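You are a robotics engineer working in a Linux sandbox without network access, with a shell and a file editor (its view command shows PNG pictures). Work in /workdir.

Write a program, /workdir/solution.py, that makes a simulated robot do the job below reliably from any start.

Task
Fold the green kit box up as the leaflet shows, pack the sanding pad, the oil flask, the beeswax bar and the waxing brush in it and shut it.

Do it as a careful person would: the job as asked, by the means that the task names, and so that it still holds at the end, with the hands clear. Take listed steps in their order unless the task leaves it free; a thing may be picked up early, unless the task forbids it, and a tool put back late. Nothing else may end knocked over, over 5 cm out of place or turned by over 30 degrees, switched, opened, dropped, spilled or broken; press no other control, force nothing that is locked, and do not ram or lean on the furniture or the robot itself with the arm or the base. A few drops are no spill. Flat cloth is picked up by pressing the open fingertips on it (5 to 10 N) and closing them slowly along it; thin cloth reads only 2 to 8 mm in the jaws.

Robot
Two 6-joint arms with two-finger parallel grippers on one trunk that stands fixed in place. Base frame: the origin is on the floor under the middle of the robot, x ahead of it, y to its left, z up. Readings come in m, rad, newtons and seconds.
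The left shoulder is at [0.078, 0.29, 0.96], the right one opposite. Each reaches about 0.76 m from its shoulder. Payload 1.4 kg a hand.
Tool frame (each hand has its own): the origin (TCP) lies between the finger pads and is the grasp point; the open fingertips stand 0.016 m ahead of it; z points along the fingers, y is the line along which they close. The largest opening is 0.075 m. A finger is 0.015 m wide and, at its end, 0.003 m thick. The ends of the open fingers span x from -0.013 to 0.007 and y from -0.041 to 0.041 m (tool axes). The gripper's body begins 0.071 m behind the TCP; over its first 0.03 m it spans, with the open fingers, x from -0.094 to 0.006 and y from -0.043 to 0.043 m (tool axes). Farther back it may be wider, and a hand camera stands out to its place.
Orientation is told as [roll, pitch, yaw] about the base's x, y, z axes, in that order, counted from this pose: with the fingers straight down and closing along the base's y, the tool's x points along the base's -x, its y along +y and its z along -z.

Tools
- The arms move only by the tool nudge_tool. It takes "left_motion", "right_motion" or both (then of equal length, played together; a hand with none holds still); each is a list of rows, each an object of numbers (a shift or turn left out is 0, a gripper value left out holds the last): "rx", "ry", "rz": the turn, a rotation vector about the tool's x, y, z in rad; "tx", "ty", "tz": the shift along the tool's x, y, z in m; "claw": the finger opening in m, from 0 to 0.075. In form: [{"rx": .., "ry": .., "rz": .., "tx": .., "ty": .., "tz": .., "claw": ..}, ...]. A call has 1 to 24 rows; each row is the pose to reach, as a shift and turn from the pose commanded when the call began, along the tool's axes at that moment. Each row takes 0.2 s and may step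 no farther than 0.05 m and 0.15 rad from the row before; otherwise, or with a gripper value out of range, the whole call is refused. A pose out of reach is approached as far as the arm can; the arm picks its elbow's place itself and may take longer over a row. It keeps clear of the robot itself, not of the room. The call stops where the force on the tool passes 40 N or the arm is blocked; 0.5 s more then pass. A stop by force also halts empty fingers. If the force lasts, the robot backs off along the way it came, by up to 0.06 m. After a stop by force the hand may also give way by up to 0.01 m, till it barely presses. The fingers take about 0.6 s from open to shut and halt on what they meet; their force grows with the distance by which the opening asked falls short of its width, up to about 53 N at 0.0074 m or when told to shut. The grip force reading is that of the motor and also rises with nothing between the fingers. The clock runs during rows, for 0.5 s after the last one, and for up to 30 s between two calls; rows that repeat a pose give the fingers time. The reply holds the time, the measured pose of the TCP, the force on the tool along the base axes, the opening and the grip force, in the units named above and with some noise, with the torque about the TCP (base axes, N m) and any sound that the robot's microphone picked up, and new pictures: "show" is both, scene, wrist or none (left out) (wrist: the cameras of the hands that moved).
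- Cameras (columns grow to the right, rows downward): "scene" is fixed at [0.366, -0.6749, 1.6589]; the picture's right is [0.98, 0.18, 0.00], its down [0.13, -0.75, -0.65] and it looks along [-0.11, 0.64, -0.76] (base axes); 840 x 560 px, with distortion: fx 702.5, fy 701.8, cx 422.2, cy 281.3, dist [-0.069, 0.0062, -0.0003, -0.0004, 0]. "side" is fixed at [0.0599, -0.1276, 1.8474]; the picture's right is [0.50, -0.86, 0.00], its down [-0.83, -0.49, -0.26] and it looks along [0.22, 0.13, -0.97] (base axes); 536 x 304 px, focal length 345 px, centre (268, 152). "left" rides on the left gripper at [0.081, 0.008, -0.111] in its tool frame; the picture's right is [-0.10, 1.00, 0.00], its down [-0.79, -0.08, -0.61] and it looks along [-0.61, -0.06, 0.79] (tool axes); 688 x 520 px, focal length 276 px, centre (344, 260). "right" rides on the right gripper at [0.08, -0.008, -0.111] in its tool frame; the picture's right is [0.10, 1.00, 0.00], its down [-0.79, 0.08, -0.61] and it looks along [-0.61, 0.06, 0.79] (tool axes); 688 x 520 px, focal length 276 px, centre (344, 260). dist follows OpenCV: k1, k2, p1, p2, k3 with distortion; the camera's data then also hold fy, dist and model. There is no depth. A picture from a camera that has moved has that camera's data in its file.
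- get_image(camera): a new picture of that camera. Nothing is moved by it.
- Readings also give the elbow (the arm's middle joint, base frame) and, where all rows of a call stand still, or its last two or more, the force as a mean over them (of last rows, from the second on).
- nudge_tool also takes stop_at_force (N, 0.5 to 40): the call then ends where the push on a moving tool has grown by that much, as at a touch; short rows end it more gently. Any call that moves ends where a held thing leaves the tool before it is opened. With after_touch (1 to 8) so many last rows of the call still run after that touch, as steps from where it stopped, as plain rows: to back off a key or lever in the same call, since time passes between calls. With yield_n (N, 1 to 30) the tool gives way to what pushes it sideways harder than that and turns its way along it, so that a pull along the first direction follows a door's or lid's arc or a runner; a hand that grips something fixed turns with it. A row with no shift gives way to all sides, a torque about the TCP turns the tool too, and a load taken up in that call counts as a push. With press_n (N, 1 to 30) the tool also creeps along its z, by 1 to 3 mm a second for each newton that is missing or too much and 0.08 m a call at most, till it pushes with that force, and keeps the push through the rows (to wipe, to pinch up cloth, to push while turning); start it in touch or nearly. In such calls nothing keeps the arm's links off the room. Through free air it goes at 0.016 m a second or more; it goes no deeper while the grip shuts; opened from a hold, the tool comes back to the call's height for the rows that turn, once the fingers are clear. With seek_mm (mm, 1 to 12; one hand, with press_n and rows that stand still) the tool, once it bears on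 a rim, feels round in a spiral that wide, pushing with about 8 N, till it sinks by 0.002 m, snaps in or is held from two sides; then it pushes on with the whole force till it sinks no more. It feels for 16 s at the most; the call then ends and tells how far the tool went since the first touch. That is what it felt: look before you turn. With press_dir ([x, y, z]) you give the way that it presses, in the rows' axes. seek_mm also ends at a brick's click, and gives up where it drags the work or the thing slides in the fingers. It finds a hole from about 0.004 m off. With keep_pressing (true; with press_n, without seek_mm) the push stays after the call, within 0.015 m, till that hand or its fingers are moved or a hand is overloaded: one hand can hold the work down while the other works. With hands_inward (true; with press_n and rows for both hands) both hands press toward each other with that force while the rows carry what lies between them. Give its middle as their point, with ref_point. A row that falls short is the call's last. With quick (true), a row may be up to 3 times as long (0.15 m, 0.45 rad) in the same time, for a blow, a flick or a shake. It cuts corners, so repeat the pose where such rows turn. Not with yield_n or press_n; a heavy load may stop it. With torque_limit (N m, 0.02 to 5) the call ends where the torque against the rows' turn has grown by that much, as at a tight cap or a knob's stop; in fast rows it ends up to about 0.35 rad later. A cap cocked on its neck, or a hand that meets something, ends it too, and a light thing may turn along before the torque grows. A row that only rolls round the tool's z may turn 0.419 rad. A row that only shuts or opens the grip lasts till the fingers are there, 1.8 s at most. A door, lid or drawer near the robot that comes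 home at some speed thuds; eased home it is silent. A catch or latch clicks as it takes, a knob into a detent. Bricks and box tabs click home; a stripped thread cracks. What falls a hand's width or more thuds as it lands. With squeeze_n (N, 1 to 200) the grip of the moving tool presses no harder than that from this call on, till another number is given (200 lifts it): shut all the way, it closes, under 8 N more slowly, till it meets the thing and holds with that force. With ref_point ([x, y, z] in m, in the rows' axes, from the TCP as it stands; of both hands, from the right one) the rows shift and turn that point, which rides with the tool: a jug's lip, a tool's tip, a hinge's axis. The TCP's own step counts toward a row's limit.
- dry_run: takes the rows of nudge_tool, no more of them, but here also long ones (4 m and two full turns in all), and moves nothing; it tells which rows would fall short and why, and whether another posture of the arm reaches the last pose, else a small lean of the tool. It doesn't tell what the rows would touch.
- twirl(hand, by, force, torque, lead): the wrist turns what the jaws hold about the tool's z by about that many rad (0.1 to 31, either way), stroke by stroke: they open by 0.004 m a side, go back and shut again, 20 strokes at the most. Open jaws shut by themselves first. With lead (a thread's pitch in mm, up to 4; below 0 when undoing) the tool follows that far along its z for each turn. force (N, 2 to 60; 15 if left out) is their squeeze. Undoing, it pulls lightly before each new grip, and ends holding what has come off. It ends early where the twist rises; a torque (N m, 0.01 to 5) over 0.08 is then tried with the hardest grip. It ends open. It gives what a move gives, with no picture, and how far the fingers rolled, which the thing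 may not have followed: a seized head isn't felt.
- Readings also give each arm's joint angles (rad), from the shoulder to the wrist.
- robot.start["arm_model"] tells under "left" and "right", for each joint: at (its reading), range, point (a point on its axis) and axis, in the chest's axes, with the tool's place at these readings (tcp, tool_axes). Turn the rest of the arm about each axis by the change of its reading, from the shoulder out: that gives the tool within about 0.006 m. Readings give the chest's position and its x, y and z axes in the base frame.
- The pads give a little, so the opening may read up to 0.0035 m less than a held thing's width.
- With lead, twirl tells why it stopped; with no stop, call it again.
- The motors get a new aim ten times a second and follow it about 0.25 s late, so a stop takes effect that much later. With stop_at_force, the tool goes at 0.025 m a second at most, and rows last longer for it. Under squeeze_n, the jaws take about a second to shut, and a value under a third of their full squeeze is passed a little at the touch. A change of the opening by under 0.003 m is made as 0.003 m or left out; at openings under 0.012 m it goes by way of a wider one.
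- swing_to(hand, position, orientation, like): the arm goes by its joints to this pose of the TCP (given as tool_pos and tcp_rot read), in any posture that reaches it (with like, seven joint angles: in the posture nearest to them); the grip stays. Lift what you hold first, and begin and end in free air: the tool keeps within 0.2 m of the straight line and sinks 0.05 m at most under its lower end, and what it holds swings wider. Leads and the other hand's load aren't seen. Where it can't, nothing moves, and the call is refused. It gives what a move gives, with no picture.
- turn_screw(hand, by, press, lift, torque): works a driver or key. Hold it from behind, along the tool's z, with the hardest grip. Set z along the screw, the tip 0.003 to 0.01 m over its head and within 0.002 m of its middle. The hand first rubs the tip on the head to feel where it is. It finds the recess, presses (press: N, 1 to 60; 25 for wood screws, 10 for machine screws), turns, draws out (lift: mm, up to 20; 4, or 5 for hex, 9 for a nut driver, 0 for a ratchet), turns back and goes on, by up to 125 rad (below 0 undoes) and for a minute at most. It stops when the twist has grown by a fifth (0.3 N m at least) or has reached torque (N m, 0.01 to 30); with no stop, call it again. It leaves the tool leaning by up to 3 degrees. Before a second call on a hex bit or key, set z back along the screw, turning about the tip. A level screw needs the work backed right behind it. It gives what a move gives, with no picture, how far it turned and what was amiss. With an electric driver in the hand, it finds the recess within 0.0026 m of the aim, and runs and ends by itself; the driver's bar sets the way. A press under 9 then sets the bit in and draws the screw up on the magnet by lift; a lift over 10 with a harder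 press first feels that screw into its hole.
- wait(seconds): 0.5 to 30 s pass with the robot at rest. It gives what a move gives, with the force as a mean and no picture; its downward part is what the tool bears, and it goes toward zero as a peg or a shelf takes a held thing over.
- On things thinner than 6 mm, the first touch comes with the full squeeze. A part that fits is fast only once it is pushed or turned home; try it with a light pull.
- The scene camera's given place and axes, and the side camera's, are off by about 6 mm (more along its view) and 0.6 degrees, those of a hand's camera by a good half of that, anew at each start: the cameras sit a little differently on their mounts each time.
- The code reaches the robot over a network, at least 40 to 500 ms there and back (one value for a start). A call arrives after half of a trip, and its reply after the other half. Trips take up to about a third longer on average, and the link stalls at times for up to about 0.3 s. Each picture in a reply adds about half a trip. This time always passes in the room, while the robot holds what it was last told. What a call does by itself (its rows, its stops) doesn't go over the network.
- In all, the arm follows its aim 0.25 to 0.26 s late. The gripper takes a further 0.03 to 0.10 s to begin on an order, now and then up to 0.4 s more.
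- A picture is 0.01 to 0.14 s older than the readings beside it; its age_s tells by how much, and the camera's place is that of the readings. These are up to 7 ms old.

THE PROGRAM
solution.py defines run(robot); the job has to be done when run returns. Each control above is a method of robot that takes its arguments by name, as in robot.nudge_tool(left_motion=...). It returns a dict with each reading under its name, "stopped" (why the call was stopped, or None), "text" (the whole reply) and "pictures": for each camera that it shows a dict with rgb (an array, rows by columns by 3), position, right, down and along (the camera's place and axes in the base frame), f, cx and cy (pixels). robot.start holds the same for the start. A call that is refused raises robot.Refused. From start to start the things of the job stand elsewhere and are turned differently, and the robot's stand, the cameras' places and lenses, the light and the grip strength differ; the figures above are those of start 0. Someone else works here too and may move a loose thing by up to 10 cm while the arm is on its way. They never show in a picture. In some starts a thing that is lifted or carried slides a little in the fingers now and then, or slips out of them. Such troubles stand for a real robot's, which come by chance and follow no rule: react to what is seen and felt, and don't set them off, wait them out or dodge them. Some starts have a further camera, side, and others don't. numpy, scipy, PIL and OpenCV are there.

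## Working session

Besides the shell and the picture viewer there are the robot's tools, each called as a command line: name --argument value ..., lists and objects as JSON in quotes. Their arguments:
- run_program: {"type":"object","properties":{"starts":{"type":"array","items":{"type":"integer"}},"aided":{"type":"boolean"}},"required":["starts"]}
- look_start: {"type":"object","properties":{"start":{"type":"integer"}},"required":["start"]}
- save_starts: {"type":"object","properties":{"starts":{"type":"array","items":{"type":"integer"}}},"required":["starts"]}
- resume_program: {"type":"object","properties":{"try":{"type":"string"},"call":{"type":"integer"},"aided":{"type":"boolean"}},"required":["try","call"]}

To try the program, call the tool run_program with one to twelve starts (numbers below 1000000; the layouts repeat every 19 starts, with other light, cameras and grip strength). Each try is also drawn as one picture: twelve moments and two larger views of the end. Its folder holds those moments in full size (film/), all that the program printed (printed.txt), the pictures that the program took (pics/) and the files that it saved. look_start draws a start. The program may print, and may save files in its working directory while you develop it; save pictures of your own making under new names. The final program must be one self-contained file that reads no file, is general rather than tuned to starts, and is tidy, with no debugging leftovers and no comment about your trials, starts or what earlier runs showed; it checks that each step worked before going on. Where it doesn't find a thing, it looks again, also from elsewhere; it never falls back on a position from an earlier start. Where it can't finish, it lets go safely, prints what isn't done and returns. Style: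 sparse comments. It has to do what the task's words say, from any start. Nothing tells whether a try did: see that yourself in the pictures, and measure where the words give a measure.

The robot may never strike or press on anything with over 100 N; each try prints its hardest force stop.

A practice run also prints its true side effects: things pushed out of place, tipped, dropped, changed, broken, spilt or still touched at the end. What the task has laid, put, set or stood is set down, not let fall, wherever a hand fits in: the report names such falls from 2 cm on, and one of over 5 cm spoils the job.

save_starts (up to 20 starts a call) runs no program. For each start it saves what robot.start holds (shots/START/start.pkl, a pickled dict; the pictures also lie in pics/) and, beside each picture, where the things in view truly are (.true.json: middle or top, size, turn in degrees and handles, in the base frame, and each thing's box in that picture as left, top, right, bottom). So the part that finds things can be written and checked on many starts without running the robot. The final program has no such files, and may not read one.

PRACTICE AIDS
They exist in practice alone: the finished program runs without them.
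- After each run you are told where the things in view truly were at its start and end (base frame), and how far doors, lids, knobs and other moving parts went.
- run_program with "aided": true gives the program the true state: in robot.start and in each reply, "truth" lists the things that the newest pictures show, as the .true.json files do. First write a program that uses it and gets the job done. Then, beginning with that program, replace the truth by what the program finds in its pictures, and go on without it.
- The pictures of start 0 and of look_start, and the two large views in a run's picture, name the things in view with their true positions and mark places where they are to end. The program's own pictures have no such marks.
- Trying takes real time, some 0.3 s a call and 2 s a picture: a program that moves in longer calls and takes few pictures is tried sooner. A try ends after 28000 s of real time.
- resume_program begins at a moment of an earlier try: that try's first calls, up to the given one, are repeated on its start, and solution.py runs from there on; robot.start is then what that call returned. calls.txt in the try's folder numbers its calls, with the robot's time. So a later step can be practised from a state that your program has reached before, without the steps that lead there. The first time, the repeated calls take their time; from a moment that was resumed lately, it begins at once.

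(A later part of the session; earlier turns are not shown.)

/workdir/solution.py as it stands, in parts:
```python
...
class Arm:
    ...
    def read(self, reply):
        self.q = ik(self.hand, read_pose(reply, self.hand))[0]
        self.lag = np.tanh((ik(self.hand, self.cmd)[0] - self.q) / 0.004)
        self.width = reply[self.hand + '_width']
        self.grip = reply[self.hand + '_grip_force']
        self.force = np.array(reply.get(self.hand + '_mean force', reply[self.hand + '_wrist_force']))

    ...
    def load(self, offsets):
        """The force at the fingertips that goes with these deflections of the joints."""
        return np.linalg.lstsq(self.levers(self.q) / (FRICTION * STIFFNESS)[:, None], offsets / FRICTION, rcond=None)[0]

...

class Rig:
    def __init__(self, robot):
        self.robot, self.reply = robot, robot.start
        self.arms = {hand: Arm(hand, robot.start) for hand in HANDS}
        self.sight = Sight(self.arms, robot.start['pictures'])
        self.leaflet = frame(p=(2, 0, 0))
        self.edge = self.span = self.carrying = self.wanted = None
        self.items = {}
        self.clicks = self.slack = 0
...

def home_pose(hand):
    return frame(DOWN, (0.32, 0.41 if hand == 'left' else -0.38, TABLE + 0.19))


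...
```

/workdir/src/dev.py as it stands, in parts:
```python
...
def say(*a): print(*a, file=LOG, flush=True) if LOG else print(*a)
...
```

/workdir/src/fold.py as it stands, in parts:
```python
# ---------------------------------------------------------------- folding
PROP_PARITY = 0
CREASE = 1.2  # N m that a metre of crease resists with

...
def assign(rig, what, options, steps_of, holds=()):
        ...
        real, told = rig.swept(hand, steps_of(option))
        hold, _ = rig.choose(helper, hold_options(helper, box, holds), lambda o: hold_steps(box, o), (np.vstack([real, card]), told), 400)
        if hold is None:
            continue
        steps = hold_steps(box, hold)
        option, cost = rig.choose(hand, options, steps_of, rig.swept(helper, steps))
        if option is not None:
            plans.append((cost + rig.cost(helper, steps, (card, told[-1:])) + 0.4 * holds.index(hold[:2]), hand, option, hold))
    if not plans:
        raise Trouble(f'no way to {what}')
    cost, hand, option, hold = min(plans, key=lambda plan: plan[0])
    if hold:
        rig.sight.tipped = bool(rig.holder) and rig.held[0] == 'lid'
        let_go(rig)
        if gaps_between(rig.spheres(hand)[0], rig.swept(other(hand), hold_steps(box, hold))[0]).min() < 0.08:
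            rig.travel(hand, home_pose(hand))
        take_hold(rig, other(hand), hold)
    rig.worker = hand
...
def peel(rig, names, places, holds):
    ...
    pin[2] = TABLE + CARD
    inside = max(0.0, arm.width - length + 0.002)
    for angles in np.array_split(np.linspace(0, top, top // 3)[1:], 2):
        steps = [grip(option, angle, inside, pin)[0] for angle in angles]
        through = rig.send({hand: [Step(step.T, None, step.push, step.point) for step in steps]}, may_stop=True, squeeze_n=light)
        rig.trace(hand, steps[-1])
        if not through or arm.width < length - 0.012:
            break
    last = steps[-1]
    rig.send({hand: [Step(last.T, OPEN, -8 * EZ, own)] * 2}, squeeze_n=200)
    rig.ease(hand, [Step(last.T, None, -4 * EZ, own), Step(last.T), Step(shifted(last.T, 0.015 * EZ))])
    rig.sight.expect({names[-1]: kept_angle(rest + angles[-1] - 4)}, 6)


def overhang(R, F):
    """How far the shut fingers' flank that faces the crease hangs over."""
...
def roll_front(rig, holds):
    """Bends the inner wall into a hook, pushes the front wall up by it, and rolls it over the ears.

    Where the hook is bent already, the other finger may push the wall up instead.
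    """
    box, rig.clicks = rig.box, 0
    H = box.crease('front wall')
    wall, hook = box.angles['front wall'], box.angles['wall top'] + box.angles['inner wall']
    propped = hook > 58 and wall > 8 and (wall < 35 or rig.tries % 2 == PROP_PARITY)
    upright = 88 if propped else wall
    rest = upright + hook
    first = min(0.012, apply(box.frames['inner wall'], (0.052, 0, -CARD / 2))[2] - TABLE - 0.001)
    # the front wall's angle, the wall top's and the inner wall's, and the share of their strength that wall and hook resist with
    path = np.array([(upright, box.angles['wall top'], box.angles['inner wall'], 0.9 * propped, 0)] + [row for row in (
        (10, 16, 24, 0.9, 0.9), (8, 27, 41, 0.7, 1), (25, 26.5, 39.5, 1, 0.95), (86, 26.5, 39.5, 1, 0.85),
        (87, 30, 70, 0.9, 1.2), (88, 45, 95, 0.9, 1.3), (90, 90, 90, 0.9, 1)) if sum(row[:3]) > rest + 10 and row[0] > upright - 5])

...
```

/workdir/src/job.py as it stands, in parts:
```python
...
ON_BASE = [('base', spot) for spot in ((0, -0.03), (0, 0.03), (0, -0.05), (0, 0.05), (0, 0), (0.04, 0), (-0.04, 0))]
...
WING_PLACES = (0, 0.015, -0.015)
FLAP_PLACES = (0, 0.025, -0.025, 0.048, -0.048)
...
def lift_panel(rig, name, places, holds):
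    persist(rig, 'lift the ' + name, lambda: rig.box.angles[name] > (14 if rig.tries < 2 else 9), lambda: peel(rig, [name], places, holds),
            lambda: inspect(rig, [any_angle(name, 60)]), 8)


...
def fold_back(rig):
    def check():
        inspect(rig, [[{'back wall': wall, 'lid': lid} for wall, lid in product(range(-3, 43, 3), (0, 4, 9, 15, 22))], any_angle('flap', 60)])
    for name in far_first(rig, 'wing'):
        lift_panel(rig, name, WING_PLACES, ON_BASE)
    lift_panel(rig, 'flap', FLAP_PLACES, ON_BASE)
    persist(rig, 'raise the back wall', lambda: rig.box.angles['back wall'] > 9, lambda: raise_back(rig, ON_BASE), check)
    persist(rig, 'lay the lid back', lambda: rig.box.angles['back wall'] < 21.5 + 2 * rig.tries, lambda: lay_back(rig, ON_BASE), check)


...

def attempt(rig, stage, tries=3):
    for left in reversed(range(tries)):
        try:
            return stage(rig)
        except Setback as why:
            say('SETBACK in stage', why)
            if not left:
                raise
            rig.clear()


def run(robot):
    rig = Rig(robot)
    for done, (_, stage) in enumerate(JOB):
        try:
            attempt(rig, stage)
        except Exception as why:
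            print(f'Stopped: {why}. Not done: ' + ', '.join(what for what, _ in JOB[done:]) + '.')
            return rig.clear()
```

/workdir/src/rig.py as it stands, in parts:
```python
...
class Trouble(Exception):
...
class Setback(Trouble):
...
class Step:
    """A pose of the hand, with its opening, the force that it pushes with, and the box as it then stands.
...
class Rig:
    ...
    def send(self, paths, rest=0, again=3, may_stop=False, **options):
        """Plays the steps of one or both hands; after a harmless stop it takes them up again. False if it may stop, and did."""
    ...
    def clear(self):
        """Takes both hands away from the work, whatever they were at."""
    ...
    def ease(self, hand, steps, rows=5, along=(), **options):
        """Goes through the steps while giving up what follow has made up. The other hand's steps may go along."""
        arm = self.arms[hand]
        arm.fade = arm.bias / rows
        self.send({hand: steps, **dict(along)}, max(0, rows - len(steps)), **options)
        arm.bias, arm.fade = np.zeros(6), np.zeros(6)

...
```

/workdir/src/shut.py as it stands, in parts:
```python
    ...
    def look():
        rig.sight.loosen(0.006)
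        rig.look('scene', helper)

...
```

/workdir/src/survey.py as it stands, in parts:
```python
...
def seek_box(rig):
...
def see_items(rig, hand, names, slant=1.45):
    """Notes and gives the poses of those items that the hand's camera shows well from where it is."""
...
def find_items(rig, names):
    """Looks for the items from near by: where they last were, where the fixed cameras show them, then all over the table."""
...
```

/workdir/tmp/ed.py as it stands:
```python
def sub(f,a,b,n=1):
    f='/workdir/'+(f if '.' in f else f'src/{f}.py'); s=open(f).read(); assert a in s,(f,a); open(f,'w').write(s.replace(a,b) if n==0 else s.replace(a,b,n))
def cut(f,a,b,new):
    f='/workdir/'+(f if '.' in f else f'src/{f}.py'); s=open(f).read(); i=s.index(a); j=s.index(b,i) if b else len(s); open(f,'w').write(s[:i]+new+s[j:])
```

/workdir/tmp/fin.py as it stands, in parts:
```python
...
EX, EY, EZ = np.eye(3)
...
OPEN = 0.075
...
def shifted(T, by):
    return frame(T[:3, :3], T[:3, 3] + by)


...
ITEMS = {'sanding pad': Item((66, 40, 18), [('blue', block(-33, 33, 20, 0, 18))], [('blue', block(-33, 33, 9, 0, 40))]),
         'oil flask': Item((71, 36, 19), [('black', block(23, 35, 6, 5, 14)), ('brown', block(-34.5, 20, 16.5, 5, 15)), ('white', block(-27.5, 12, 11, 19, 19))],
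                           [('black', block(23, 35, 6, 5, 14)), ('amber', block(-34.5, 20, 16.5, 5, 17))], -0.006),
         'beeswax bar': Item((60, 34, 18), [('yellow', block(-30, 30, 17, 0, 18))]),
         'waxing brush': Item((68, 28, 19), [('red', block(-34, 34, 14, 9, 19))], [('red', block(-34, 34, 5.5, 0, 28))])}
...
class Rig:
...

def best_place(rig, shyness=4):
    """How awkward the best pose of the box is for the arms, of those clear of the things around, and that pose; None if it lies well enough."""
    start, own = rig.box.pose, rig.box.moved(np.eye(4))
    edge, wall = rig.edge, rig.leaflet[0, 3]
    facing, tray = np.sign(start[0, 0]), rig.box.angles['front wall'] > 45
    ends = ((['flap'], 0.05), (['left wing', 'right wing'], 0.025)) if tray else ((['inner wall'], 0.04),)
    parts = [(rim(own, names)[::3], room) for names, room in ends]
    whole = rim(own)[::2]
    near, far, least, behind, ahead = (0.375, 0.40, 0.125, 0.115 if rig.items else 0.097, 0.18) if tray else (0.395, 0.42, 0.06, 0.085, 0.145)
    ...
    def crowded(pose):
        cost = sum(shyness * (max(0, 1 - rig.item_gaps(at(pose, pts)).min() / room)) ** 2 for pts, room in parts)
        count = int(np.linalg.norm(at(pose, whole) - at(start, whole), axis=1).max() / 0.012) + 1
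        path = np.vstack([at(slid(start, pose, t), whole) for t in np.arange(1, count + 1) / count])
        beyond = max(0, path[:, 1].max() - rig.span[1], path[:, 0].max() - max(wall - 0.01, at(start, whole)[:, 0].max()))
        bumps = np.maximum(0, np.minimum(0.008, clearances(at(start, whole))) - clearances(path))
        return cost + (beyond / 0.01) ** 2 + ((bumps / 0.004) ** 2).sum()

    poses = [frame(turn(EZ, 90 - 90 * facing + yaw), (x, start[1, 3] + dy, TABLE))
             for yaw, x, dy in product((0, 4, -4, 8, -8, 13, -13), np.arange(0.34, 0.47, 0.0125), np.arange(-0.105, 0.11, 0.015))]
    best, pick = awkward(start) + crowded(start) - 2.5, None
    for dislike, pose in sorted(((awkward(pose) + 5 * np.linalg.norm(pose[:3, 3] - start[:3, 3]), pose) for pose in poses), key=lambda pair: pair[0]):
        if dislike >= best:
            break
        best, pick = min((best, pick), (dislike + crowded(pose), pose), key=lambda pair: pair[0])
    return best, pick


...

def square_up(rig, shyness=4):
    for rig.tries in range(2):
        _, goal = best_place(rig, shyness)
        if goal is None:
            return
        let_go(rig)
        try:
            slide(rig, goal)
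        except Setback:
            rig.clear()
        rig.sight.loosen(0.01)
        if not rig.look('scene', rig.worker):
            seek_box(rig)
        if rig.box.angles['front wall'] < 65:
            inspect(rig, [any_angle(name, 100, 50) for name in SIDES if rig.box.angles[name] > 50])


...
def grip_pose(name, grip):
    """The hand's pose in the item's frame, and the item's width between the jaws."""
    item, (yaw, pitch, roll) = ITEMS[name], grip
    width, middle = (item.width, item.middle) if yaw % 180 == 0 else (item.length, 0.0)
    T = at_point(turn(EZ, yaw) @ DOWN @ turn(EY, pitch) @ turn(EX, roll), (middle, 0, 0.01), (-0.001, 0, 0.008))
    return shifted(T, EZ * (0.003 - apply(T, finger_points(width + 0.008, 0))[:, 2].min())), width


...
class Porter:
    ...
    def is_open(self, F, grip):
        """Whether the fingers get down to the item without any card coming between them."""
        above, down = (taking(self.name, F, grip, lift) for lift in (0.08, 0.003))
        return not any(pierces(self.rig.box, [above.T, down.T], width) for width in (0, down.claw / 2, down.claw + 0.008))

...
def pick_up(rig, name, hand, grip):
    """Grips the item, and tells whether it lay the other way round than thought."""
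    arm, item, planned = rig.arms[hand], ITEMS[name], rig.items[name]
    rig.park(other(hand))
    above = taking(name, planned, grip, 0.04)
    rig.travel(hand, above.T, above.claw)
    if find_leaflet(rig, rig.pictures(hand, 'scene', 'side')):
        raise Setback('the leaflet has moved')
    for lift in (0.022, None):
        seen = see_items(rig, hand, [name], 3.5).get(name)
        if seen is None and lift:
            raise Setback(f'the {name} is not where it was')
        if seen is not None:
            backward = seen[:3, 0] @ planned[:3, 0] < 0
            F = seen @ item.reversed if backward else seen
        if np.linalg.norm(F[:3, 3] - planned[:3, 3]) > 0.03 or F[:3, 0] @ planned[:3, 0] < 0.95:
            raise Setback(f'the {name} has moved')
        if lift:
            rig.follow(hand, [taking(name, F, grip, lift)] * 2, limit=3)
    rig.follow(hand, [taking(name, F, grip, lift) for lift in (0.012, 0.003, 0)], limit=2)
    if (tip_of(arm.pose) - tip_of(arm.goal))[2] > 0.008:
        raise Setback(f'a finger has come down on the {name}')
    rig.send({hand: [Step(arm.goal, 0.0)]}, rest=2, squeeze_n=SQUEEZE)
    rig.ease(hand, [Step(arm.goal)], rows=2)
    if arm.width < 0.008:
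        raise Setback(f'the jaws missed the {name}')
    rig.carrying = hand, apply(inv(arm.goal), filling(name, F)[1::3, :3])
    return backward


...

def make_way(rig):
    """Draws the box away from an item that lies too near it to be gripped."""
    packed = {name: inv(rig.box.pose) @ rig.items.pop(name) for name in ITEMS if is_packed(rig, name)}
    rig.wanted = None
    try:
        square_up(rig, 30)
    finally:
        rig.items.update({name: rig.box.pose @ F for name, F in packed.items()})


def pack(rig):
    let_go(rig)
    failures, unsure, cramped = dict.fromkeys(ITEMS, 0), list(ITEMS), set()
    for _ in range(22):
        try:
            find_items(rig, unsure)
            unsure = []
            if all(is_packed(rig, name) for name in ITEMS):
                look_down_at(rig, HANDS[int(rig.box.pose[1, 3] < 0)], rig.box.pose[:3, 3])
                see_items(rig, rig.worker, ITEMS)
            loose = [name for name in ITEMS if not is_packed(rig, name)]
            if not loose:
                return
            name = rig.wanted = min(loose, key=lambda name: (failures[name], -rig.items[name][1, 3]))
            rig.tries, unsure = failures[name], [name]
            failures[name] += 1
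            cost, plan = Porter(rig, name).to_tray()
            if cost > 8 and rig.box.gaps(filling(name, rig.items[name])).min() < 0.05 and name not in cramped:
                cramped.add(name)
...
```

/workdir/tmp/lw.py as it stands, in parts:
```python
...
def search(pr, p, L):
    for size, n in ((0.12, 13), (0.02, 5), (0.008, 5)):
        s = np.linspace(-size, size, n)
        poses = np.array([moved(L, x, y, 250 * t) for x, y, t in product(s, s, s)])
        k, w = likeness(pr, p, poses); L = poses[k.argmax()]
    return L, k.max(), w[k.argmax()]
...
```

```bash
cd /workdir; mkdir -p old/ctx22a; cp src/*.py old/ctx22a/; grep -B4 -A6 "  grip 4[59] " runs/05[0-7]_*/log.txt | grep -v "\-   [0-9]" | cut -c1-150; cat src/shut.py; sed -n '/^def raise_back/,$p' src/fold.py
```

```text
runs/051_start62/log.txt:  grip 45 24.3
runs/051_start62/log.txt-  slip 0 fit 0.09 [-97.  -44.1  16.9]
runs/051_start62/log.txt-  815 look scene side 0.00 pose [-1.7 53.6] 177.5 bw:25/48 fl:47/68 lbe:82/86
runs/051_start62/log.txt-SETBACK the box is not where it was
runs/051_start62/log.txt-  slip 0 fit 0.10 [-44.5  16.9  11.4]
runs/051_start62/log.txt-  823 look scene side 0.50 pose [-39.  12.] 14.0 bw:25/48 fl:47/67 lbe:82/86
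--
runs/051_start62/log.txt:  grip 49 25.0
runs/051_start62/log.txt-  slip 0 fit 0.13 [ 7.5  9.3 13.1]
runs/051_start62/log.txt-  940 look scene side 0.21 pose [-2.7 14.3] -1.7 wt:85/79 iw:95/101 bw:20/9 li:6/-2 fl:44/53
runs/051_start62/log.txt-SETBACK the box is not where it was
runs/051_start62/log.txt-  slip 0 fit 0.13 [ -99.2 -267.7   16.2]
runs/051_start62/log.txt-  948 look scene side 0.41 pose [ -14. -174.] -180.0 wt:85/79 iw:95/102 bw:20/9 li:6/-2 fl:44/53
runs/051_start62/log.txt-SETBACK the box is not where it was


# ---------------------------------------------------------------- shutting
SHUT = {'back wall': 88, 'lid': 94, 'flap': 86}
TUCKED = 113  # the flap's angle at which it clears the front wall
LID_SHAPES = ([{'back wall': wall, 'lid': lid, 'flap': 8} for wall, lid in product((43, 53, 63), range(20, 70, 10))]
              + [{'back wall': wall, 'lid': lid, 'flap': 55} for wall, lid in product(range(13, 88, 10), range(0, 70, 10))]
              + [{**SHUT, 'lid': lid, 'flap': 55 if lid < 70 else 90} for lid in (54, 60, 66, 72, 78, 83, 88)] + [SHUT])


def shut_lid(rig, span=0.07, ajar=148):
    """One hand pushes the lid over while the other holds the tray. Then that one tucks the flap in, and the lid is pressed home.

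    The first hand's second finger stands behind the back wall, or the tuck would push the box away.
    """
    wall, lid, kept = (rig.box.angles[name] for name in ('back wall', 'lid', 'flap'))
    # A lid that is bent already is not pushed till the back wall stands, or its wings would sweep the ears along.
    rest, bent = wall + lid, lid > 22 and 36 < wall < 80
    start, way = max(138, 90 + lid) if bent else rest, rig.box.pose[:3, 1]

    def state(box, total, flap=kept):
        upright = min(88, wall + (total - rest) * (1 if bent else np.interp(lid, (0, 40), (0.88, 0.6))))
        return box.folded({'back wall': upright, 'lid': total - upright, 'flap': flap})

    def push(option, box, total, back=0.0, more=0.0, tucking=None, stance=None):
        along, tilt, lean, roll, least = option
        now = state(box, total)
        H, angle, normal = now.crease('lid'), now.angles['lid'], now.frames['lid'][:3, 2]
        slant = np.clip(193 - total, least, np.interp(total, (60, 110), (tilt, 45)))
        abreast = (span * np.sin(rad(now.angles['back wall'] + slant)) - 0.003) / np.sin(rad(max(30, angle)))
        reach = np.interp(total, (45, 95, 135, 148), (0.118, 0.055, 0.055, min(abreast, span - 0.004)))
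        reach, slant, claw = stance or (reach, slant, np.interp(total, (60, 100), (0, span)))
        R = hand_axes(now.crease('back wall'), -slant, lean, roll)
        side = np.sign(-R[:, 1] @ now.crease('back wall')[:3, 0])
        T, (out, _) = against(now, 'lid', R, along, PANELS['lid'].length - reach, side, back, flank=total < 65)
        moment = resistance('lid', angle, lid) - (tucking.push @ np.cross(tip_of(tucking.T) - H[:3, 3], H[:3, 1]) if tucking else 0)
        raising = resistance('back wall', now.angles['back wall'], wall) / (out + PANELS['back wall'].length * np.cos(rad(angle)))
        load = max(0.0, moment / max(out, 0.05), raising * (total < 135)) * (back <= 0)
        drag = -now.frames['lid'][:3, 0] * load * np.interp(total, (125, 145, 175), (0, 0.35, 0))  # so that the push doesn't slide the box
        forward = max(0.0, -(tucking.push + load * normal + drag) @ way) if tucking else 0.0
        point = (0.002, side * claw / 2 * (1 - 2 * forward / (load + forward + 1e-9)), TIP_Z)
        return Step(T @ frame(p=(0, -side * claw / 2, 0)), claw, more * normal + drag + forward * way, point, now, normal, load)

    def prop(option, angle, back=0.0):
        along, _, lean, roll, _ = option
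        now = rig.box.folded({'back wall': angle})
        R = hand_axes(now.crease('back wall'), -np.interp(angle, (60, 90), (25, 35)), lean, roll)
        T, _ = against(now, 'back wall', R, along, 0.016, back=back)
        return Step(T, 0.0, box=now, normal=now.frames['back wall'][:3, 2], load=(back <= 0) * resistance('back wall', angle + 1, wall) / 0.045)

    def tuck(option, total, flap, back=0.0):
        along, tilt, lean, roll = option
        now = state(rig.box, total, flap)
        T, _ = against(now, 'flap', hand_axes(now.crease('front wall'), -tilt, lean, roll), along, np.interp(flap, (60, 100), (0.017, 0.014)), back=back, flank=False)
        return Step(T, 0.0, now.frames['flap'][:3, 2] * resistance('flap', flap, kept if rest < 140 else 55) / 0.037, box=now)

    def on_rim():
        return (tip_of(rig.arms[helper].pose) - tip_of(rig.arms[helper].goal))[2] > 0.013

    def squeeze(stages):
        """Under the tuck's load the lid sinks a little, which the pushing hand allows for."""
        tucks = [tuck(poke, total, flap) for total, flap in stages]
        totals = [total + aim - seen - np.interp(flap, (kept, TUCKED), (0, 2)) for total, flap in stages]
        rig.arms[hand].bias = free
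        rig.follow(hand, [push(option, held, total, tucking=step) for total, step in zip(totals, tucks)], limit=9, along=tucks, till=on_rim)
        return tucks[-1].push

    def look():
        rig.sight.loosen(0.006)
        rig.look('scene', helper)

    def steps_of(option):
        first = [prop(option, wall, 0.012), prop(option, 90)] if bent else [push(option, rig.box, rest, 0.012)]
        return first + [push(option, rig.box, total, more=8 * (total > 180)) for total in (45, 65, 90, 120, 150, 170, 182) if total > start]

    options = [((along / 0.03) ** 2 + ((tilt - (50 if rest > 9 else 62)) / 15) ** 2 + (lean / 25) ** 2 + (least - 23) / 8, (along, tilt, lean, roll, least))
               for along, tilt, lean, roll, least in product((0, 0.025, -0.025), (50, 40, 62), (0, 15, -15, 30, -30), (0, 180), (23, 31))]
    hand, option = assign(rig, 'shut the lid', options, steps_of)
    helper, ajar = other(hand), max(ajar, start + 2)
    aim = ajar + rig.slack
    options = [((along / 0.025) ** 2 + ((tilt - 40) / 15) ** 2 + (lean / 30) ** 2 + (roll % 90 != 0) * 0.3 + rig.tries * rig.dice.random(), (along, tilt, lean, roll))
               for along, tilt, lean, roll in product((0, 0.02, -0.02), (45, 35, 25, 15), (0, 15, -15, 30, -30, 42, -42), range(0, 360, 45))]
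    poke, cost = rig.choose(helper, options, lambda o: [tuck(o, ajar, kept, 0.012), tuck(o, 165, TUCKED)], rig.swept(hand, steps_of(option)[-3:-1]), 400)
    if poke is None:
        raise Setback('no way to tuck the flap in')
    say(f'{helper[0]} tuck', poke, f'cost {cost:.1f}')

    if rest < 140:
        hold_rim(rig, helper, [steps_of(option)[0]] + [push(option, rig.box, total) for total in (min(start, 130), 143)])
    approach(rig, hand, lambda: steps_of(option)[0].T, steps_of(option)[0].claw)
    if bent:
        rig.follow(hand, [prop(option, angle) for angle in np.linspace(wall, 98, 7)], limit=6)
        rig.ease(hand, [Step(shifted(prop(option, 94).T, z * EZ)) for z in (0.005, 0.012, 0.02, 0.028, 0.028)])
        stances = [(reach, 26, 0.0) for reach in (0.02, 0.03, 0.04, 0.05)] + [(0.055, 26, claw) for claw in np.linspace(0, span, 6)] + [(0.055, 35, span)]
        rig.send({hand: [push(option, rig.box, start, more=2, stance=stance) for stance in stances]})
    free = rig.arms[hand].bias
    rig.follow(hand, [push(option, rig.box, total) for total in np.r_[np.linspace(start, aim, int((aim - start) / 9) + 2)[1:], aim]], limit=7)
    rig.sight.expect({name: state(rig.box, ajar).angles[name] for name in BACK}, 4)
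    let_go(rig, 0)
    rig.travel(helper, shifted(tuck(poke, ajar, kept, 0.012).T, 0.02 * way), 0.0)
    look()
    for _ in range(3):
        held, rig.arms[hand].bias = rig.box, free
        rig.follow(hand, [push(option, held, aim)], limit=7)
        rig.sight.doubt(BACK, 2)
        look()
        if np.linalg.norm((rig.box.pose - held.pose)[:3, 3]) < 0.003:
            break
    seen = np.clip(total_of(rig, BACK), ajar - 8, ajar + 8)
    rig.follow(helper, [tuck(poke, seen, kept, back) for back in (0.012, 0.004)], limit=2)
    force = squeeze([(seen, flap) for flap in np.linspace(kept, TUCKED, max(6, int((TUCKED - kept) / 12) + 1))[1:]])
    rig.sight.expect({'flap': TUCKED}, 6)
    look()
    under = (rig.box.pose - held.pose)[:3, 3] @ way > 0.008  # the lid stood too high: the tuck passed under the flap and didn't stay the box
    if not under:
        force = squeeze([(total, TUCKED) for total in np.linspace(seen, 170, 8)])
    missed, T, out = under or on_rim(), rig.arms[helper].goal, 1.4 * way if under else way + EZ
    rig.ease(helper, [Step(shifted(T, d * out), None, part * force) for d, part in ((0, 0.5), (0.002, 0), (0.012, 0), (0.025, 0), (0.04, 0))],
             along={hand: [push(option, held, (152 if missed else 171) + aim - seen)]})
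    if missed:
        rig.slack = min(8, rig.slack + 4 * under)
        rig.ease(hand, [push(option, held, total) for total in (146, 140)])
        raise Setback('the flap has not gone in')
    rig.ease(hand, [push(option, held, total, more=more) for total, more in ((174, 3), (177, 5), (180, 7), (182, 8), (182, 9), (182, 9))])
    last = push(option, held, 182)
    rig.trace(hand, last)
    rig.send({hand: [push(option, held, 182, more=more) for more in (6, 3, 0)] + [Step(shifted(last.T, d * (EZ - 0.5 * way))) for d in (0.008, 0.02, 0.04, 0.06)]})
    rig.sight.expect(SHUT, 4)


def hold_rim(rig, hand, steps):
    """Holds the tray down, clear of the other hand's steps. The fingers' sloping backs lie across the front wall, so that they can't slip off."""
    ahead, (real, told) = deg(np.arctan2(*rig.box.pose[1::-1, 1])), rig.swept(other(hand), steps)
    options = [((along / 0.04) ** 2 + (swing / 25) ** 2 + ((lean - 40) / 8) ** 2 + rig.tries * rig.dice.random(), ('wall top', (0.018, along), ahead + swing, lean, 0))
               for along, swing, lean in product((0, 0.03, -0.03), (0, 15, -15, 30, -30, 42, -42), (40, 33, 46))]
    hold, cost = rig.choose(hand, options, lambda o: hold_steps(rig.box, o), (np.vstack([real, swept_card([step.box for step in steps])]), told), 400)
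    if hold is None:
        raise Setback('no way to hold the tray')
    say(f'{hand[0]} hold', hold, f'cost {cost:.1f}')
    take_hold(rig, hand, hold)


def press_lid(rig):
    """Presses a lid home that stands ajar with its flap inside."""
    rest = rig.box.angles['lid']

    def pressing(option, angle, down=0.0, lift=0.0):
        now = rig.box.folded({'lid': angle})
        step = hold_steps(now, option, down)[0]
        return Step(shifted(step.T, lift * EZ), 0.0, step.push, step.point, now)

    options = [pair for hand in HANDS for pair in hold_options(hand, rig.box, [('lid', (out, along)) for out in (0.11, 0.085) for along in (0, 0.03, -0.03)])]
    hand, option = assign(rig, 'press the lid', options, lambda o: [pressing(o, rest, 0, 0.015), pressing(o, 94, 12)])
    rig.travel(hand, pressing(option, rest, 0, 0.025).T, 0.0)
    rig.send({hand: [pressing(option, angle, 4) for angle in np.linspace(rest, 94, 5)] + [pressing(option, 94, down) for down in (8, 12 + 2 * rig.tries)]}, rest=1)
    rig.trace(hand, pressing(option, 94))
    rig.ease(hand, [pressing(option, 94, down) for down in (8, 4)] + [pressing(option, 94, 0, lift) for lift in (0, 0.02, 0.05)])


def see_lid(rig):
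    """With the hands away, measures how the lid stands by the box's outline: from the fixed cameras, then also from near by."""
    rig.clear()
    pictures = rig.pictures(*ALL_CAMERAS)
    rig.sight.match_outline(pictures, LID_SHAPES)
    target, hand = apply(rig.box.pose, (0, 0, 0.05)), HANDS[int(rig.box.pose[1, 3] < 0)]

    def poorness(C):
        way = unit(target - C[:3, 3]) @ rig.box.pose[:3, :3]
        return 15 * abs(way[2] + 0.6) + 6 * abs(way[1])
    with suppress(Setback):
        look_at(rig, hand, target, poorness, (0.12, 0.17))
        pictures += rig.pictures(hand, 'scene')
        rig.sight.match_outline(pictures, LID_SHAPES)
    if rig.box.angles['lid'] < 70:
        wall, lid = (rig.box.angles[name] for name in BACK)
        rig.sight.match_outline(pictures, [{'back wall': wall + a, 'lid': lid + b, 'flap': flap} for a, b, flap in product((0, 4, -4), (0, 5, -5), (0, 15, 35, 55, 70, 85))])
    rig.worker = hand
    rig.checked([LID_SHAPES], 0, 0)
def raise_back(rig, holds):
    """Takes the flap between the jaws, stands the back wall up by it, and lays the lid back again."""
    rest = rig.box.angles['flap']

    def held(option, angle, claw=0.006, pull=0.0):
        along, steep, first, last, end, flip = option
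        now = rig.box.folded({'back wall': angle, 'lid': np.interp(angle, (0, 20), (0, 4)), 'flap': np.interp(angle, (0, 10, 30, 90), (steep, steep - 8, 25, end))})
        F = now.frames['flap']
        R = tool(F[:3, :3] @ turn(EZ, np.interp(angle, (20, 85), (first, last))) @ -EX, y=flip * F[:3, 2])
        return Step(at_point(R, apply(F, (0.024, along, 0)), (0.002, 0, TIP_Z)), claw, pull * now.frames['lid'][:3, 0], box=now)

    def under(option, back, lift=0.0):
        R, H = held(option, 0).T[:3, :3], rig.box.crease('flap')
        edge = PANELS['flap'].length * np.cos(rad(rest))
        return Step(at_point(R, apply(H, (edge - 0.014 + back, option[0], 0.003 + lift)), (0.002, -np.sign(R[2, 1]) * 0.015, TIP_Z)), 0.03, box=rig.box)

    options = [((first / 30) ** 2 + ((last - first) / 50) ** 2 + (along / 0.06) ** 2 + ((15 - end) / 30) ** 2 + (steep - 36) / 10, (along, steep, first, last, end, flip))
               for along, steep, first, last, end, flip in product((0, 0.03, -0.03, 0.05, -0.05), (36, 48, 60), (0, 15, -15, 30, -30), range(-60, 61, 20), (15, 0, -15), (1, -1))]
    hand, option = assign(rig, 'raise the back wall', options, lambda o: [under(o, 0.022), under(o, 0)] + [held(o, angle, pull=3) for angle in (10, 45, 70, 90)], holds)
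    approach(rig, hand, lambda: under(option, 0.022, 0.02).T, 0.03)
    rig.follow(hand, [under(option, *place) for place in ((0.022, 0.007), (0.02, 0), (0.01, 0), (0, 0), (0, 0))], limit=3)
    rig.send({hand: [Step(under(option, 0, 0.008).T, 0.014), held(option, 3)]}, rest=1, squeeze_n=200)
    rig.trace(hand, held(option, 3))
    rig.sight.expect({'back wall': 40}, 10)
    for start, end, claw, pull in ((3, 20, 0.006, 0), (20, 60, 0.0, 3), (60, 90, 0.0, 3), (90, 20, 0.006, 0), (20, 0, 0.006, 0)):
        rig.send({hand: [held(option, angle, claw, pull) for angle in np.linspace(start, end, abs(end - start) // 5 + 2)[1:]]}, squeeze_n=200 if claw else 15)
        rig.trace(hand, held(option, end))
    rig.ease(hand, [held(option, angle) for angle in np.linspace(0, 20, 6)])
    rig.send({hand: [Step(held(option, 20).T @ frame(p=-back * EZ), 0.03) for back in (0, 0, 0.015, 0.03, 0.045)]})
    rig.sight.expect({'back wall': 18, 'lid': 0, 'flap': max(rest, kept_angle(option[1]))}, 4)


def lay_back(rig, holds):
    """Presses a lid that has stayed up down to the table, since from there it could tip the tray."""
    rest = rig.box.angles['back wall']

    def pressing(option, angle, down=0.0, lift=0.0):
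        now = rig.box.folded({'back wall': angle})
        step = hold_steps(now, option, down)[0]
        return Step(shifted(step.T, lift * EZ), 0.0, step.push, step.point, now)

    options = [pair for hand in HANDS for pair in hold_options(hand, rig.box, [('lid', (0.03, 0))])]
    hand, option = assign(rig, 'lay the lid back', options, lambda o: [pressing(o, rest, 0, 0.012), pressing(o, 0, 6)], holds)
    approach(rig, hand, lambda: pressing(option, rest, 0, 0.015).T, 0.0)
    rig.send({hand: [pressing(option, angle, 3) for angle in np.linspace(rest, 0, 8)] + [pressing(option, 0, 8)]}, rest=1)
    rig.trace(hand, pressing(option, 0, 8))
    rig.ease(hand, [pressing(option, angle) for angle in np.linspace(0, 20, 5)])
    rig.sight.expect({'back wall': 18, 'lid': 0}, 4)
    rig.withdraw(hand)
```

```bash
cd /workdir; python3 - <<'E'
import sys; sys.path.insert(0,'tmp')
from ed import *
sub('fold',"PROP_PARITY = 0\n","")
sub('fold',"(wall < 35 or rig.tries % 2 == PROP_PARITY)","(wall < 35 or (hook > 78) == rig.tries % 2)")
sub('fold',"""    if not plans:
        raise Trouble(f'no way to {what}')""","""    if not plans:
        raise Setback(f'no way to {what}')""")
sub('fold',"""    last = steps[-1]
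    rig.send({hand: [Step(last.T, OPEN, -8 * EZ, own)] * 2}, squeeze_n=200)
    rig.ease(hand, [Step(last.T, None, -4 * EZ, own), Step(last.T), Step(shifted(last.T, 0.015 * EZ))])
""","""    last = steps[-1]
    if through:
        rig.send({hand: [Step(last.T, OPEN, -8 * EZ, own)] * 2}, squeeze_n=200)
        rig.ease(hand, [Step(last.T, None, -4 * EZ, own), Step(last.T), Step(shifted(last.T, 0.015 * EZ))])
    else:  # the jaws may have shut, and in opening they would dig into the table
        rig.ease(hand, [Step(shifted(last.T, z * EZ), claw) for z, claw in ((0, None), (0, None), (0.003, last.claw), (0.007, OPEN), (0.015, OPEN))], squeeze_n=200)
""")
sub('pack',"for width in (0, down.claw / 2, down.claw + 0.008))","for width in np.linspace(0, down.claw + 0.008, 10))")
sub('pack',"""        raise Setback(f'the jaws missed the {name}')
""","""        raise Setback(f'the jaws missed the {name}')
    if arm.width > grip_pose(name, grip)[1] + 0.005:
        raise Setback(f'the jaws have caught more than the {name}')
""")
sub('pack',"""                see_items(rig, rig.worker, ITEMS)
""","""                seen = see_items(rig, rig.worker, ITEMS)
                with suppress(Trouble):  # one may lie hidden under another
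                    find_items(rig, [name for name in ITEMS if name not in seen])
""")
sub('pack',"""                make_way(rig)
            elif plan:""","""                unsure = loose
                make_way(rig)
            elif plan:""")
sub('place',"def best_place(rig, shyness=4):","def best_place(rig, shyness=4, gain=2.5):")
sub('place',"crowded(start) - 2.5, None","crowded(start) - gain, None")
sub('place',"def square_up(rig, shyness=4):","def square_up(rig, shyness=4, gain=2.5):")
sub('place',"best_place(rig, shyness)\n","best_place(rig, shyness, gain)\n")
sub('job',"""        lift_panel(rig, name, WING_PLACES, ON_BASE)
    lift_panel(rig, 'flap', FLAP_PLACES, ON_BASE)
""","""        lift_panel(rig, name, WING_PLACES, ON_BASE)
        square_up(rig, gain=6)
    lift_panel(rig, 'flap', FLAP_PLACES, ON_BASE)
""")
sub('job',"""    for _ in range(3):
        for name in wings:
""","""    for _ in range(3):
        square_up(rig, gain=6)
        for name in wings:
""")
cut('job',"def attempt(rig","def run(robot)",'''def attempt(rig, stage):
    """A stage that fails is taken up again after a fresh look: twice after a mishap, once after it has run out of tries."""
    patience = 2
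    while True:
        try:
            return stage(rig)
        except Trouble as why:
            say('SETBACK in stage', why)
            if patience < 1:
                raise
            patience -= 1 if isinstance(why, Setback) else 2
            rig.clear()
            if not rig.look('scene', 'side'):
                seek_box(rig)


''')
E
cat tmp/ed.py; sed -n '/^def attempt/,$p' src/job.py; cat final.py; cat tmp/sm/s.py
```

```text
def sub(f,a,b,n=1):
    f='/workdir/'+(f if '.' in f else f'src/{f}.py'); s=open(f).read(); assert a in s,(f,a); open(f,'w').write(s.replace(a,b) if n==0 else s.replace(a,b,n))
def cut(f,a,b,new):
    f='/workdir/'+(f if '.' in f else f'src/{f}.py'); s=open(f).read(); i=s.index(a); j=s.index(b,i) if b else len(s); open(f,'w').write(s[:i]+new+s[j:])
def attempt(rig, stage):
    """A stage that fails is taken up again after a fresh look: twice after a mishap, once after it has run out of tries."""
    patience = 2
    while True:
        try:
            return stage(rig)
        except Trouble as why:
            say('SETBACK in stage', why)
            if patience < 1:
                raise
            patience -= 1 if isinstance(why, Setback) else 2
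            rig.clear()
            if not rig.look('scene', 'side'):
                seek_box(rig)


def run(robot):
    rig = Rig(robot)
    for done, (_, stage) in enumerate(JOB):
        try:
            attempt(rig, stage)
        except Exception as why:
            print(f'Stopped: {why}. Not done: ' + ', '.join(what for what, _ in JOB[done:]) + '.')
            return rig.clear()
import re,sys
s=''.join(open(f'/workdir/src/{f}.py').read() for f in 'kin arm box geo eye items rig survey fold place pack shut job'.split())
s=s.replace("    def trace(self, hand, step):\n        pass\n\n","")
s=re.sub(r"(?m)^ *(along and )?(if plan: )?(say|(rig|self)\.(trace|planned|mark|checked|spotted))\(.*\n","",s)
s=re.sub(r"(?m)^ *self\.tight = .*\n","",s)
s=re.sub(r"(?m)^ *self\.(grip|force) = .*\n","",s); s=re.sub(r"(?s)def wrap\(.*?\n\n\n","",s)
s=s.replace("except Setback as why:","except Setback:")
for a,b in [("self.travel_cost, legs = self.route(hand, T, claw)","legs = self.route(hand, T, claw)"),
            ("                best = cost, legs\n        return best\n","                best = cost, legs\n        return best[1]\n"),
            ("poke, cost = rig.choose","poke, _ = rig.choose"),("hold, cost = rig.choose(hand, options, lambda o: hold_steps","hold, _ = rig.choose(hand, options, lambda o: hold_steps"),
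            ("option, cost = rig.choose(hand, [pair","option, _ = rig.choose(hand, [pair"),
            ("cost, hand, option, hold = min(plans","_, hand, option, hold = min(plans"),
            ("        cost, plan = self.best(self.rig.items[self.name], self.across, self.setting(places), 18)\n        return plan\n","        return self.best(self.rig.items[self.name], self.across, self.setting(places), 18)[1]\n")]:
    assert a in s,a; s=s.replace(a,b)
s='"""Folds the kit box, packs the four things into it and shuts it."""\n'+s
assert not re.search(r"trace|say\(|truth|\.tight|open\(",s.replace('is_open(','')),re.findall(r".*(?:trace|say\(|truth|\.tight|open\().*",s)
open(sys.argv[1] if sys.argv[1:] else '/workdir/solution.py','w').write(s); compile(s,'s','exec')
import pickle,glob
src=open('/workdir/solution.py').read(); G={}; exec(compile(src,'s','exec'),G)
class R:
    class Refused(Exception): pass
    start=pickle.load(open(sorted(glob.glob('/workdir/shots/*/start.pkl'))[0],'rb'))
    def nudge_tool(self,**k): print('first move ok'); raise SystemExit
try: G['run'](R())
except SystemExit: pass
G['LOG'].close(); print(open('log.txt').read()[-300:])
```

```bash
cd /workdir; export OMP_NUM_THREADS=1 OPENBLAS_NUM_THREADS=1; python3 final.py && wc solution.py && (python3 -m pyflakes solution.py 2>&1 | head); python3 - <<'E'
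import ast,builtins,symtable,re
src=open('/workdir/solution.py').read()
G={}; exec(compile(src,'s','exec'),G)
def walk(t):
    for s in t.get_symbols():
        if s.is_global() and s.is_referenced() and s.get_name() not in G and not hasattr(builtins,s.get_name()): print('undefined',s.get_name(),'in',t.get_name())
        if t.get_type()=='function' and s.is_local() and s.is_assigned() and not s.is_referenced() and not s.is_parameter() and s.get_name()!='_' and not any(s.get_name() in [x.get_name() for x in c.get_symbols()] or True and s.get_name() in str([y.get_name() for cc in c.get_children() for y in cc.get_symbols()]) for c in t.get_children()): print('unused',s.get_name(),'in',t.get_name())
    for c in t.get_children(): walk(c)
walk(symtable.symtable(src,'s','exec'))
T=ast.parse(src)
for n in ast.walk(T):
    if isinstance(n,(ast.FunctionDef,ast.ClassDef)) and len(re.findall(r'\b'+n.name+r'\b',src))<2: print('unused def',n.name)
for k in G:
    if not k.startswith('__') and len(re.findall(r'\b'+k+r'\b',src))<2: print('unused global',k)
attrs=set(n.attr for n in ast.walk(T) if isinstance(n,ast.Attribute) and isinstance(n.value,ast.Name) and n.value.id=='rig')
cls=src[src.index('class Rig'):src.index('def home_pose')]
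for a in attrs:
    if not re.search(r'(self\.|def )'+a+r'\b',cls): print('rig attr?',a)
for a in set(re.findall(r'self\.(\w+)',src)):
    if len(re.findall(r'\.'+a+r'\b',src))<2 and not re.search('def '+a,src): print('attr once',a)
import pickle,glob
class R:
    class Refused(Exception): pass
    start=pickle.load(open(sorted(glob.glob('/workdir/shots/*/start.pkl'))[0],'rb'))
    def nudge_tool(self,**k): print('first move ok'); raise SystemExit
try: G['run'](R())
except SystemExit: pass
E
grep -n "#" solution.py | cut -c1-170
```

```text
  2606  18167 137370 solution.py
python3.13: No module named pyflakes
undefined name in top
undefined entry in top
undefined p in top
undefined x in top
undefined y in top
undefined z in top
undefined s in top
undefined hinge in top
undefined wall in top
undefined lid in top
undefined spot in top
unused thick in finger_edges
unused axes in arm_spheres
unused still in aligned
unused grid in locate
unused done in send
unused j in send
unused way in withdraw
unused arm in joint_path
unused i in route
unused wish in calibrate
unused rank in hold_options
unused home in hold_options
unused step in let_go
unused b in swept_card
unused t in swept_card
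unused frames in swept_card
unused press in fold_over
unused hang in fold_over
unused touch in push
unused floor in berths
unused x in way_stations
unused y in way_stations
unused level in to_tray
unused free in draw_nearer
unused slip in set_down
unused seen in pack
unused force in shut_lid
unused last in shut_lid
unused ahead in hold_rim
unused wall in see_lid
unused lid in see_lid
first move ok
47:# ---------------------------------------------------------------- arm kinematics
48:# joints: base yaw, shoulder, elbow, wrist pitch, wrist yaw, roll
103:# ---------------------------------------------------------------- true arm pose from the readings
107:# joint offsets, sag per N m, base turn and shift, camera turn and shift
235:# ---------------------------------------------------------------- the box
236:# Flat, in mm: the base's middle is the origin, the front wall lies toward +y and the lid toward -y.
317:# ---------------------------------------------------------------- shapes of the hands
319:# a finger from its tip back, in mm: z, the x of its sloping back, its thickness; its front is at x = 7
346:# how far each sphere of an arm lies behind the fingertips
376:# ---------------------------------------------------------------- pictures
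427:# ---------------------------------------------------------------- the box's edges in a picture
744:# ---------------------------------------------------------------- the things to pack
861:# ---------------------------------------------------------------- moving
1084:    # ------------------------------------------------------------ choosing how to hold the hand
1158:    # ------------------------------------------------------------ through free air
1227:# ---------------------------------------------------------------- getting to know the place
1229:DEPTH = 0.375  # of the table, in front of the leaflet
1340:            swapped = pose[:3, 0] @ was[:3, 0] < -0.8 and np.linalg.norm((pose - was)[:3, 3]) < 0.035  # an item's ends are easily mistaken
1393:# ---------------------------------------------------------------- folding
1394:CREASE = 1.2  # N m that a metre of crease resists with
1580:    for more, share in ((0, 1), (6, 0.85), (13, 0.7)):  # friction may stall the jaws short of the edge
1596:    else:  # the jaws may have shut, and in opening they would dig into the table
1703:    # the front wall's angle, the wall top's and the inner wall's, and the share of their strength that wall and hook resist with
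1766:    # The card now slides between the jaws, which the robot takes for a slip.
1844:# ---------------------------------------------------------------- laying the blank straight
1935:# ---------------------------------------------------------------- packing
1936:ROOM = np.array([(-0.085, -0.072), (0.085, 0.06)])  # of the tray's floor, clear of where the wings and the flap come down
2216:                with suppress(Trouble):  # one may lie hidden under another
2242:# ---------------------------------------------------------------- shutting
2244:TUCKED = 113  # the flap's angle at which it clears the front wall
2256:    # A lid that is bent already is not pushed till the back wall stands, or its wings would sweep the ears along.
2278:        drag = -now.frames['lid'][:3, 0] * load * np.interp(total, (125, 145, 175), (0, 0.35, 0))  # so that the push doesn't slide the box
2352:    under = (rig.box.pose - held.pose)[:3, 3] @ way > 0.008  # the lid stood too high: the tuck passed under the flap and didn't stay the box
2415:# ---------------------------------------------------------------- the job
```

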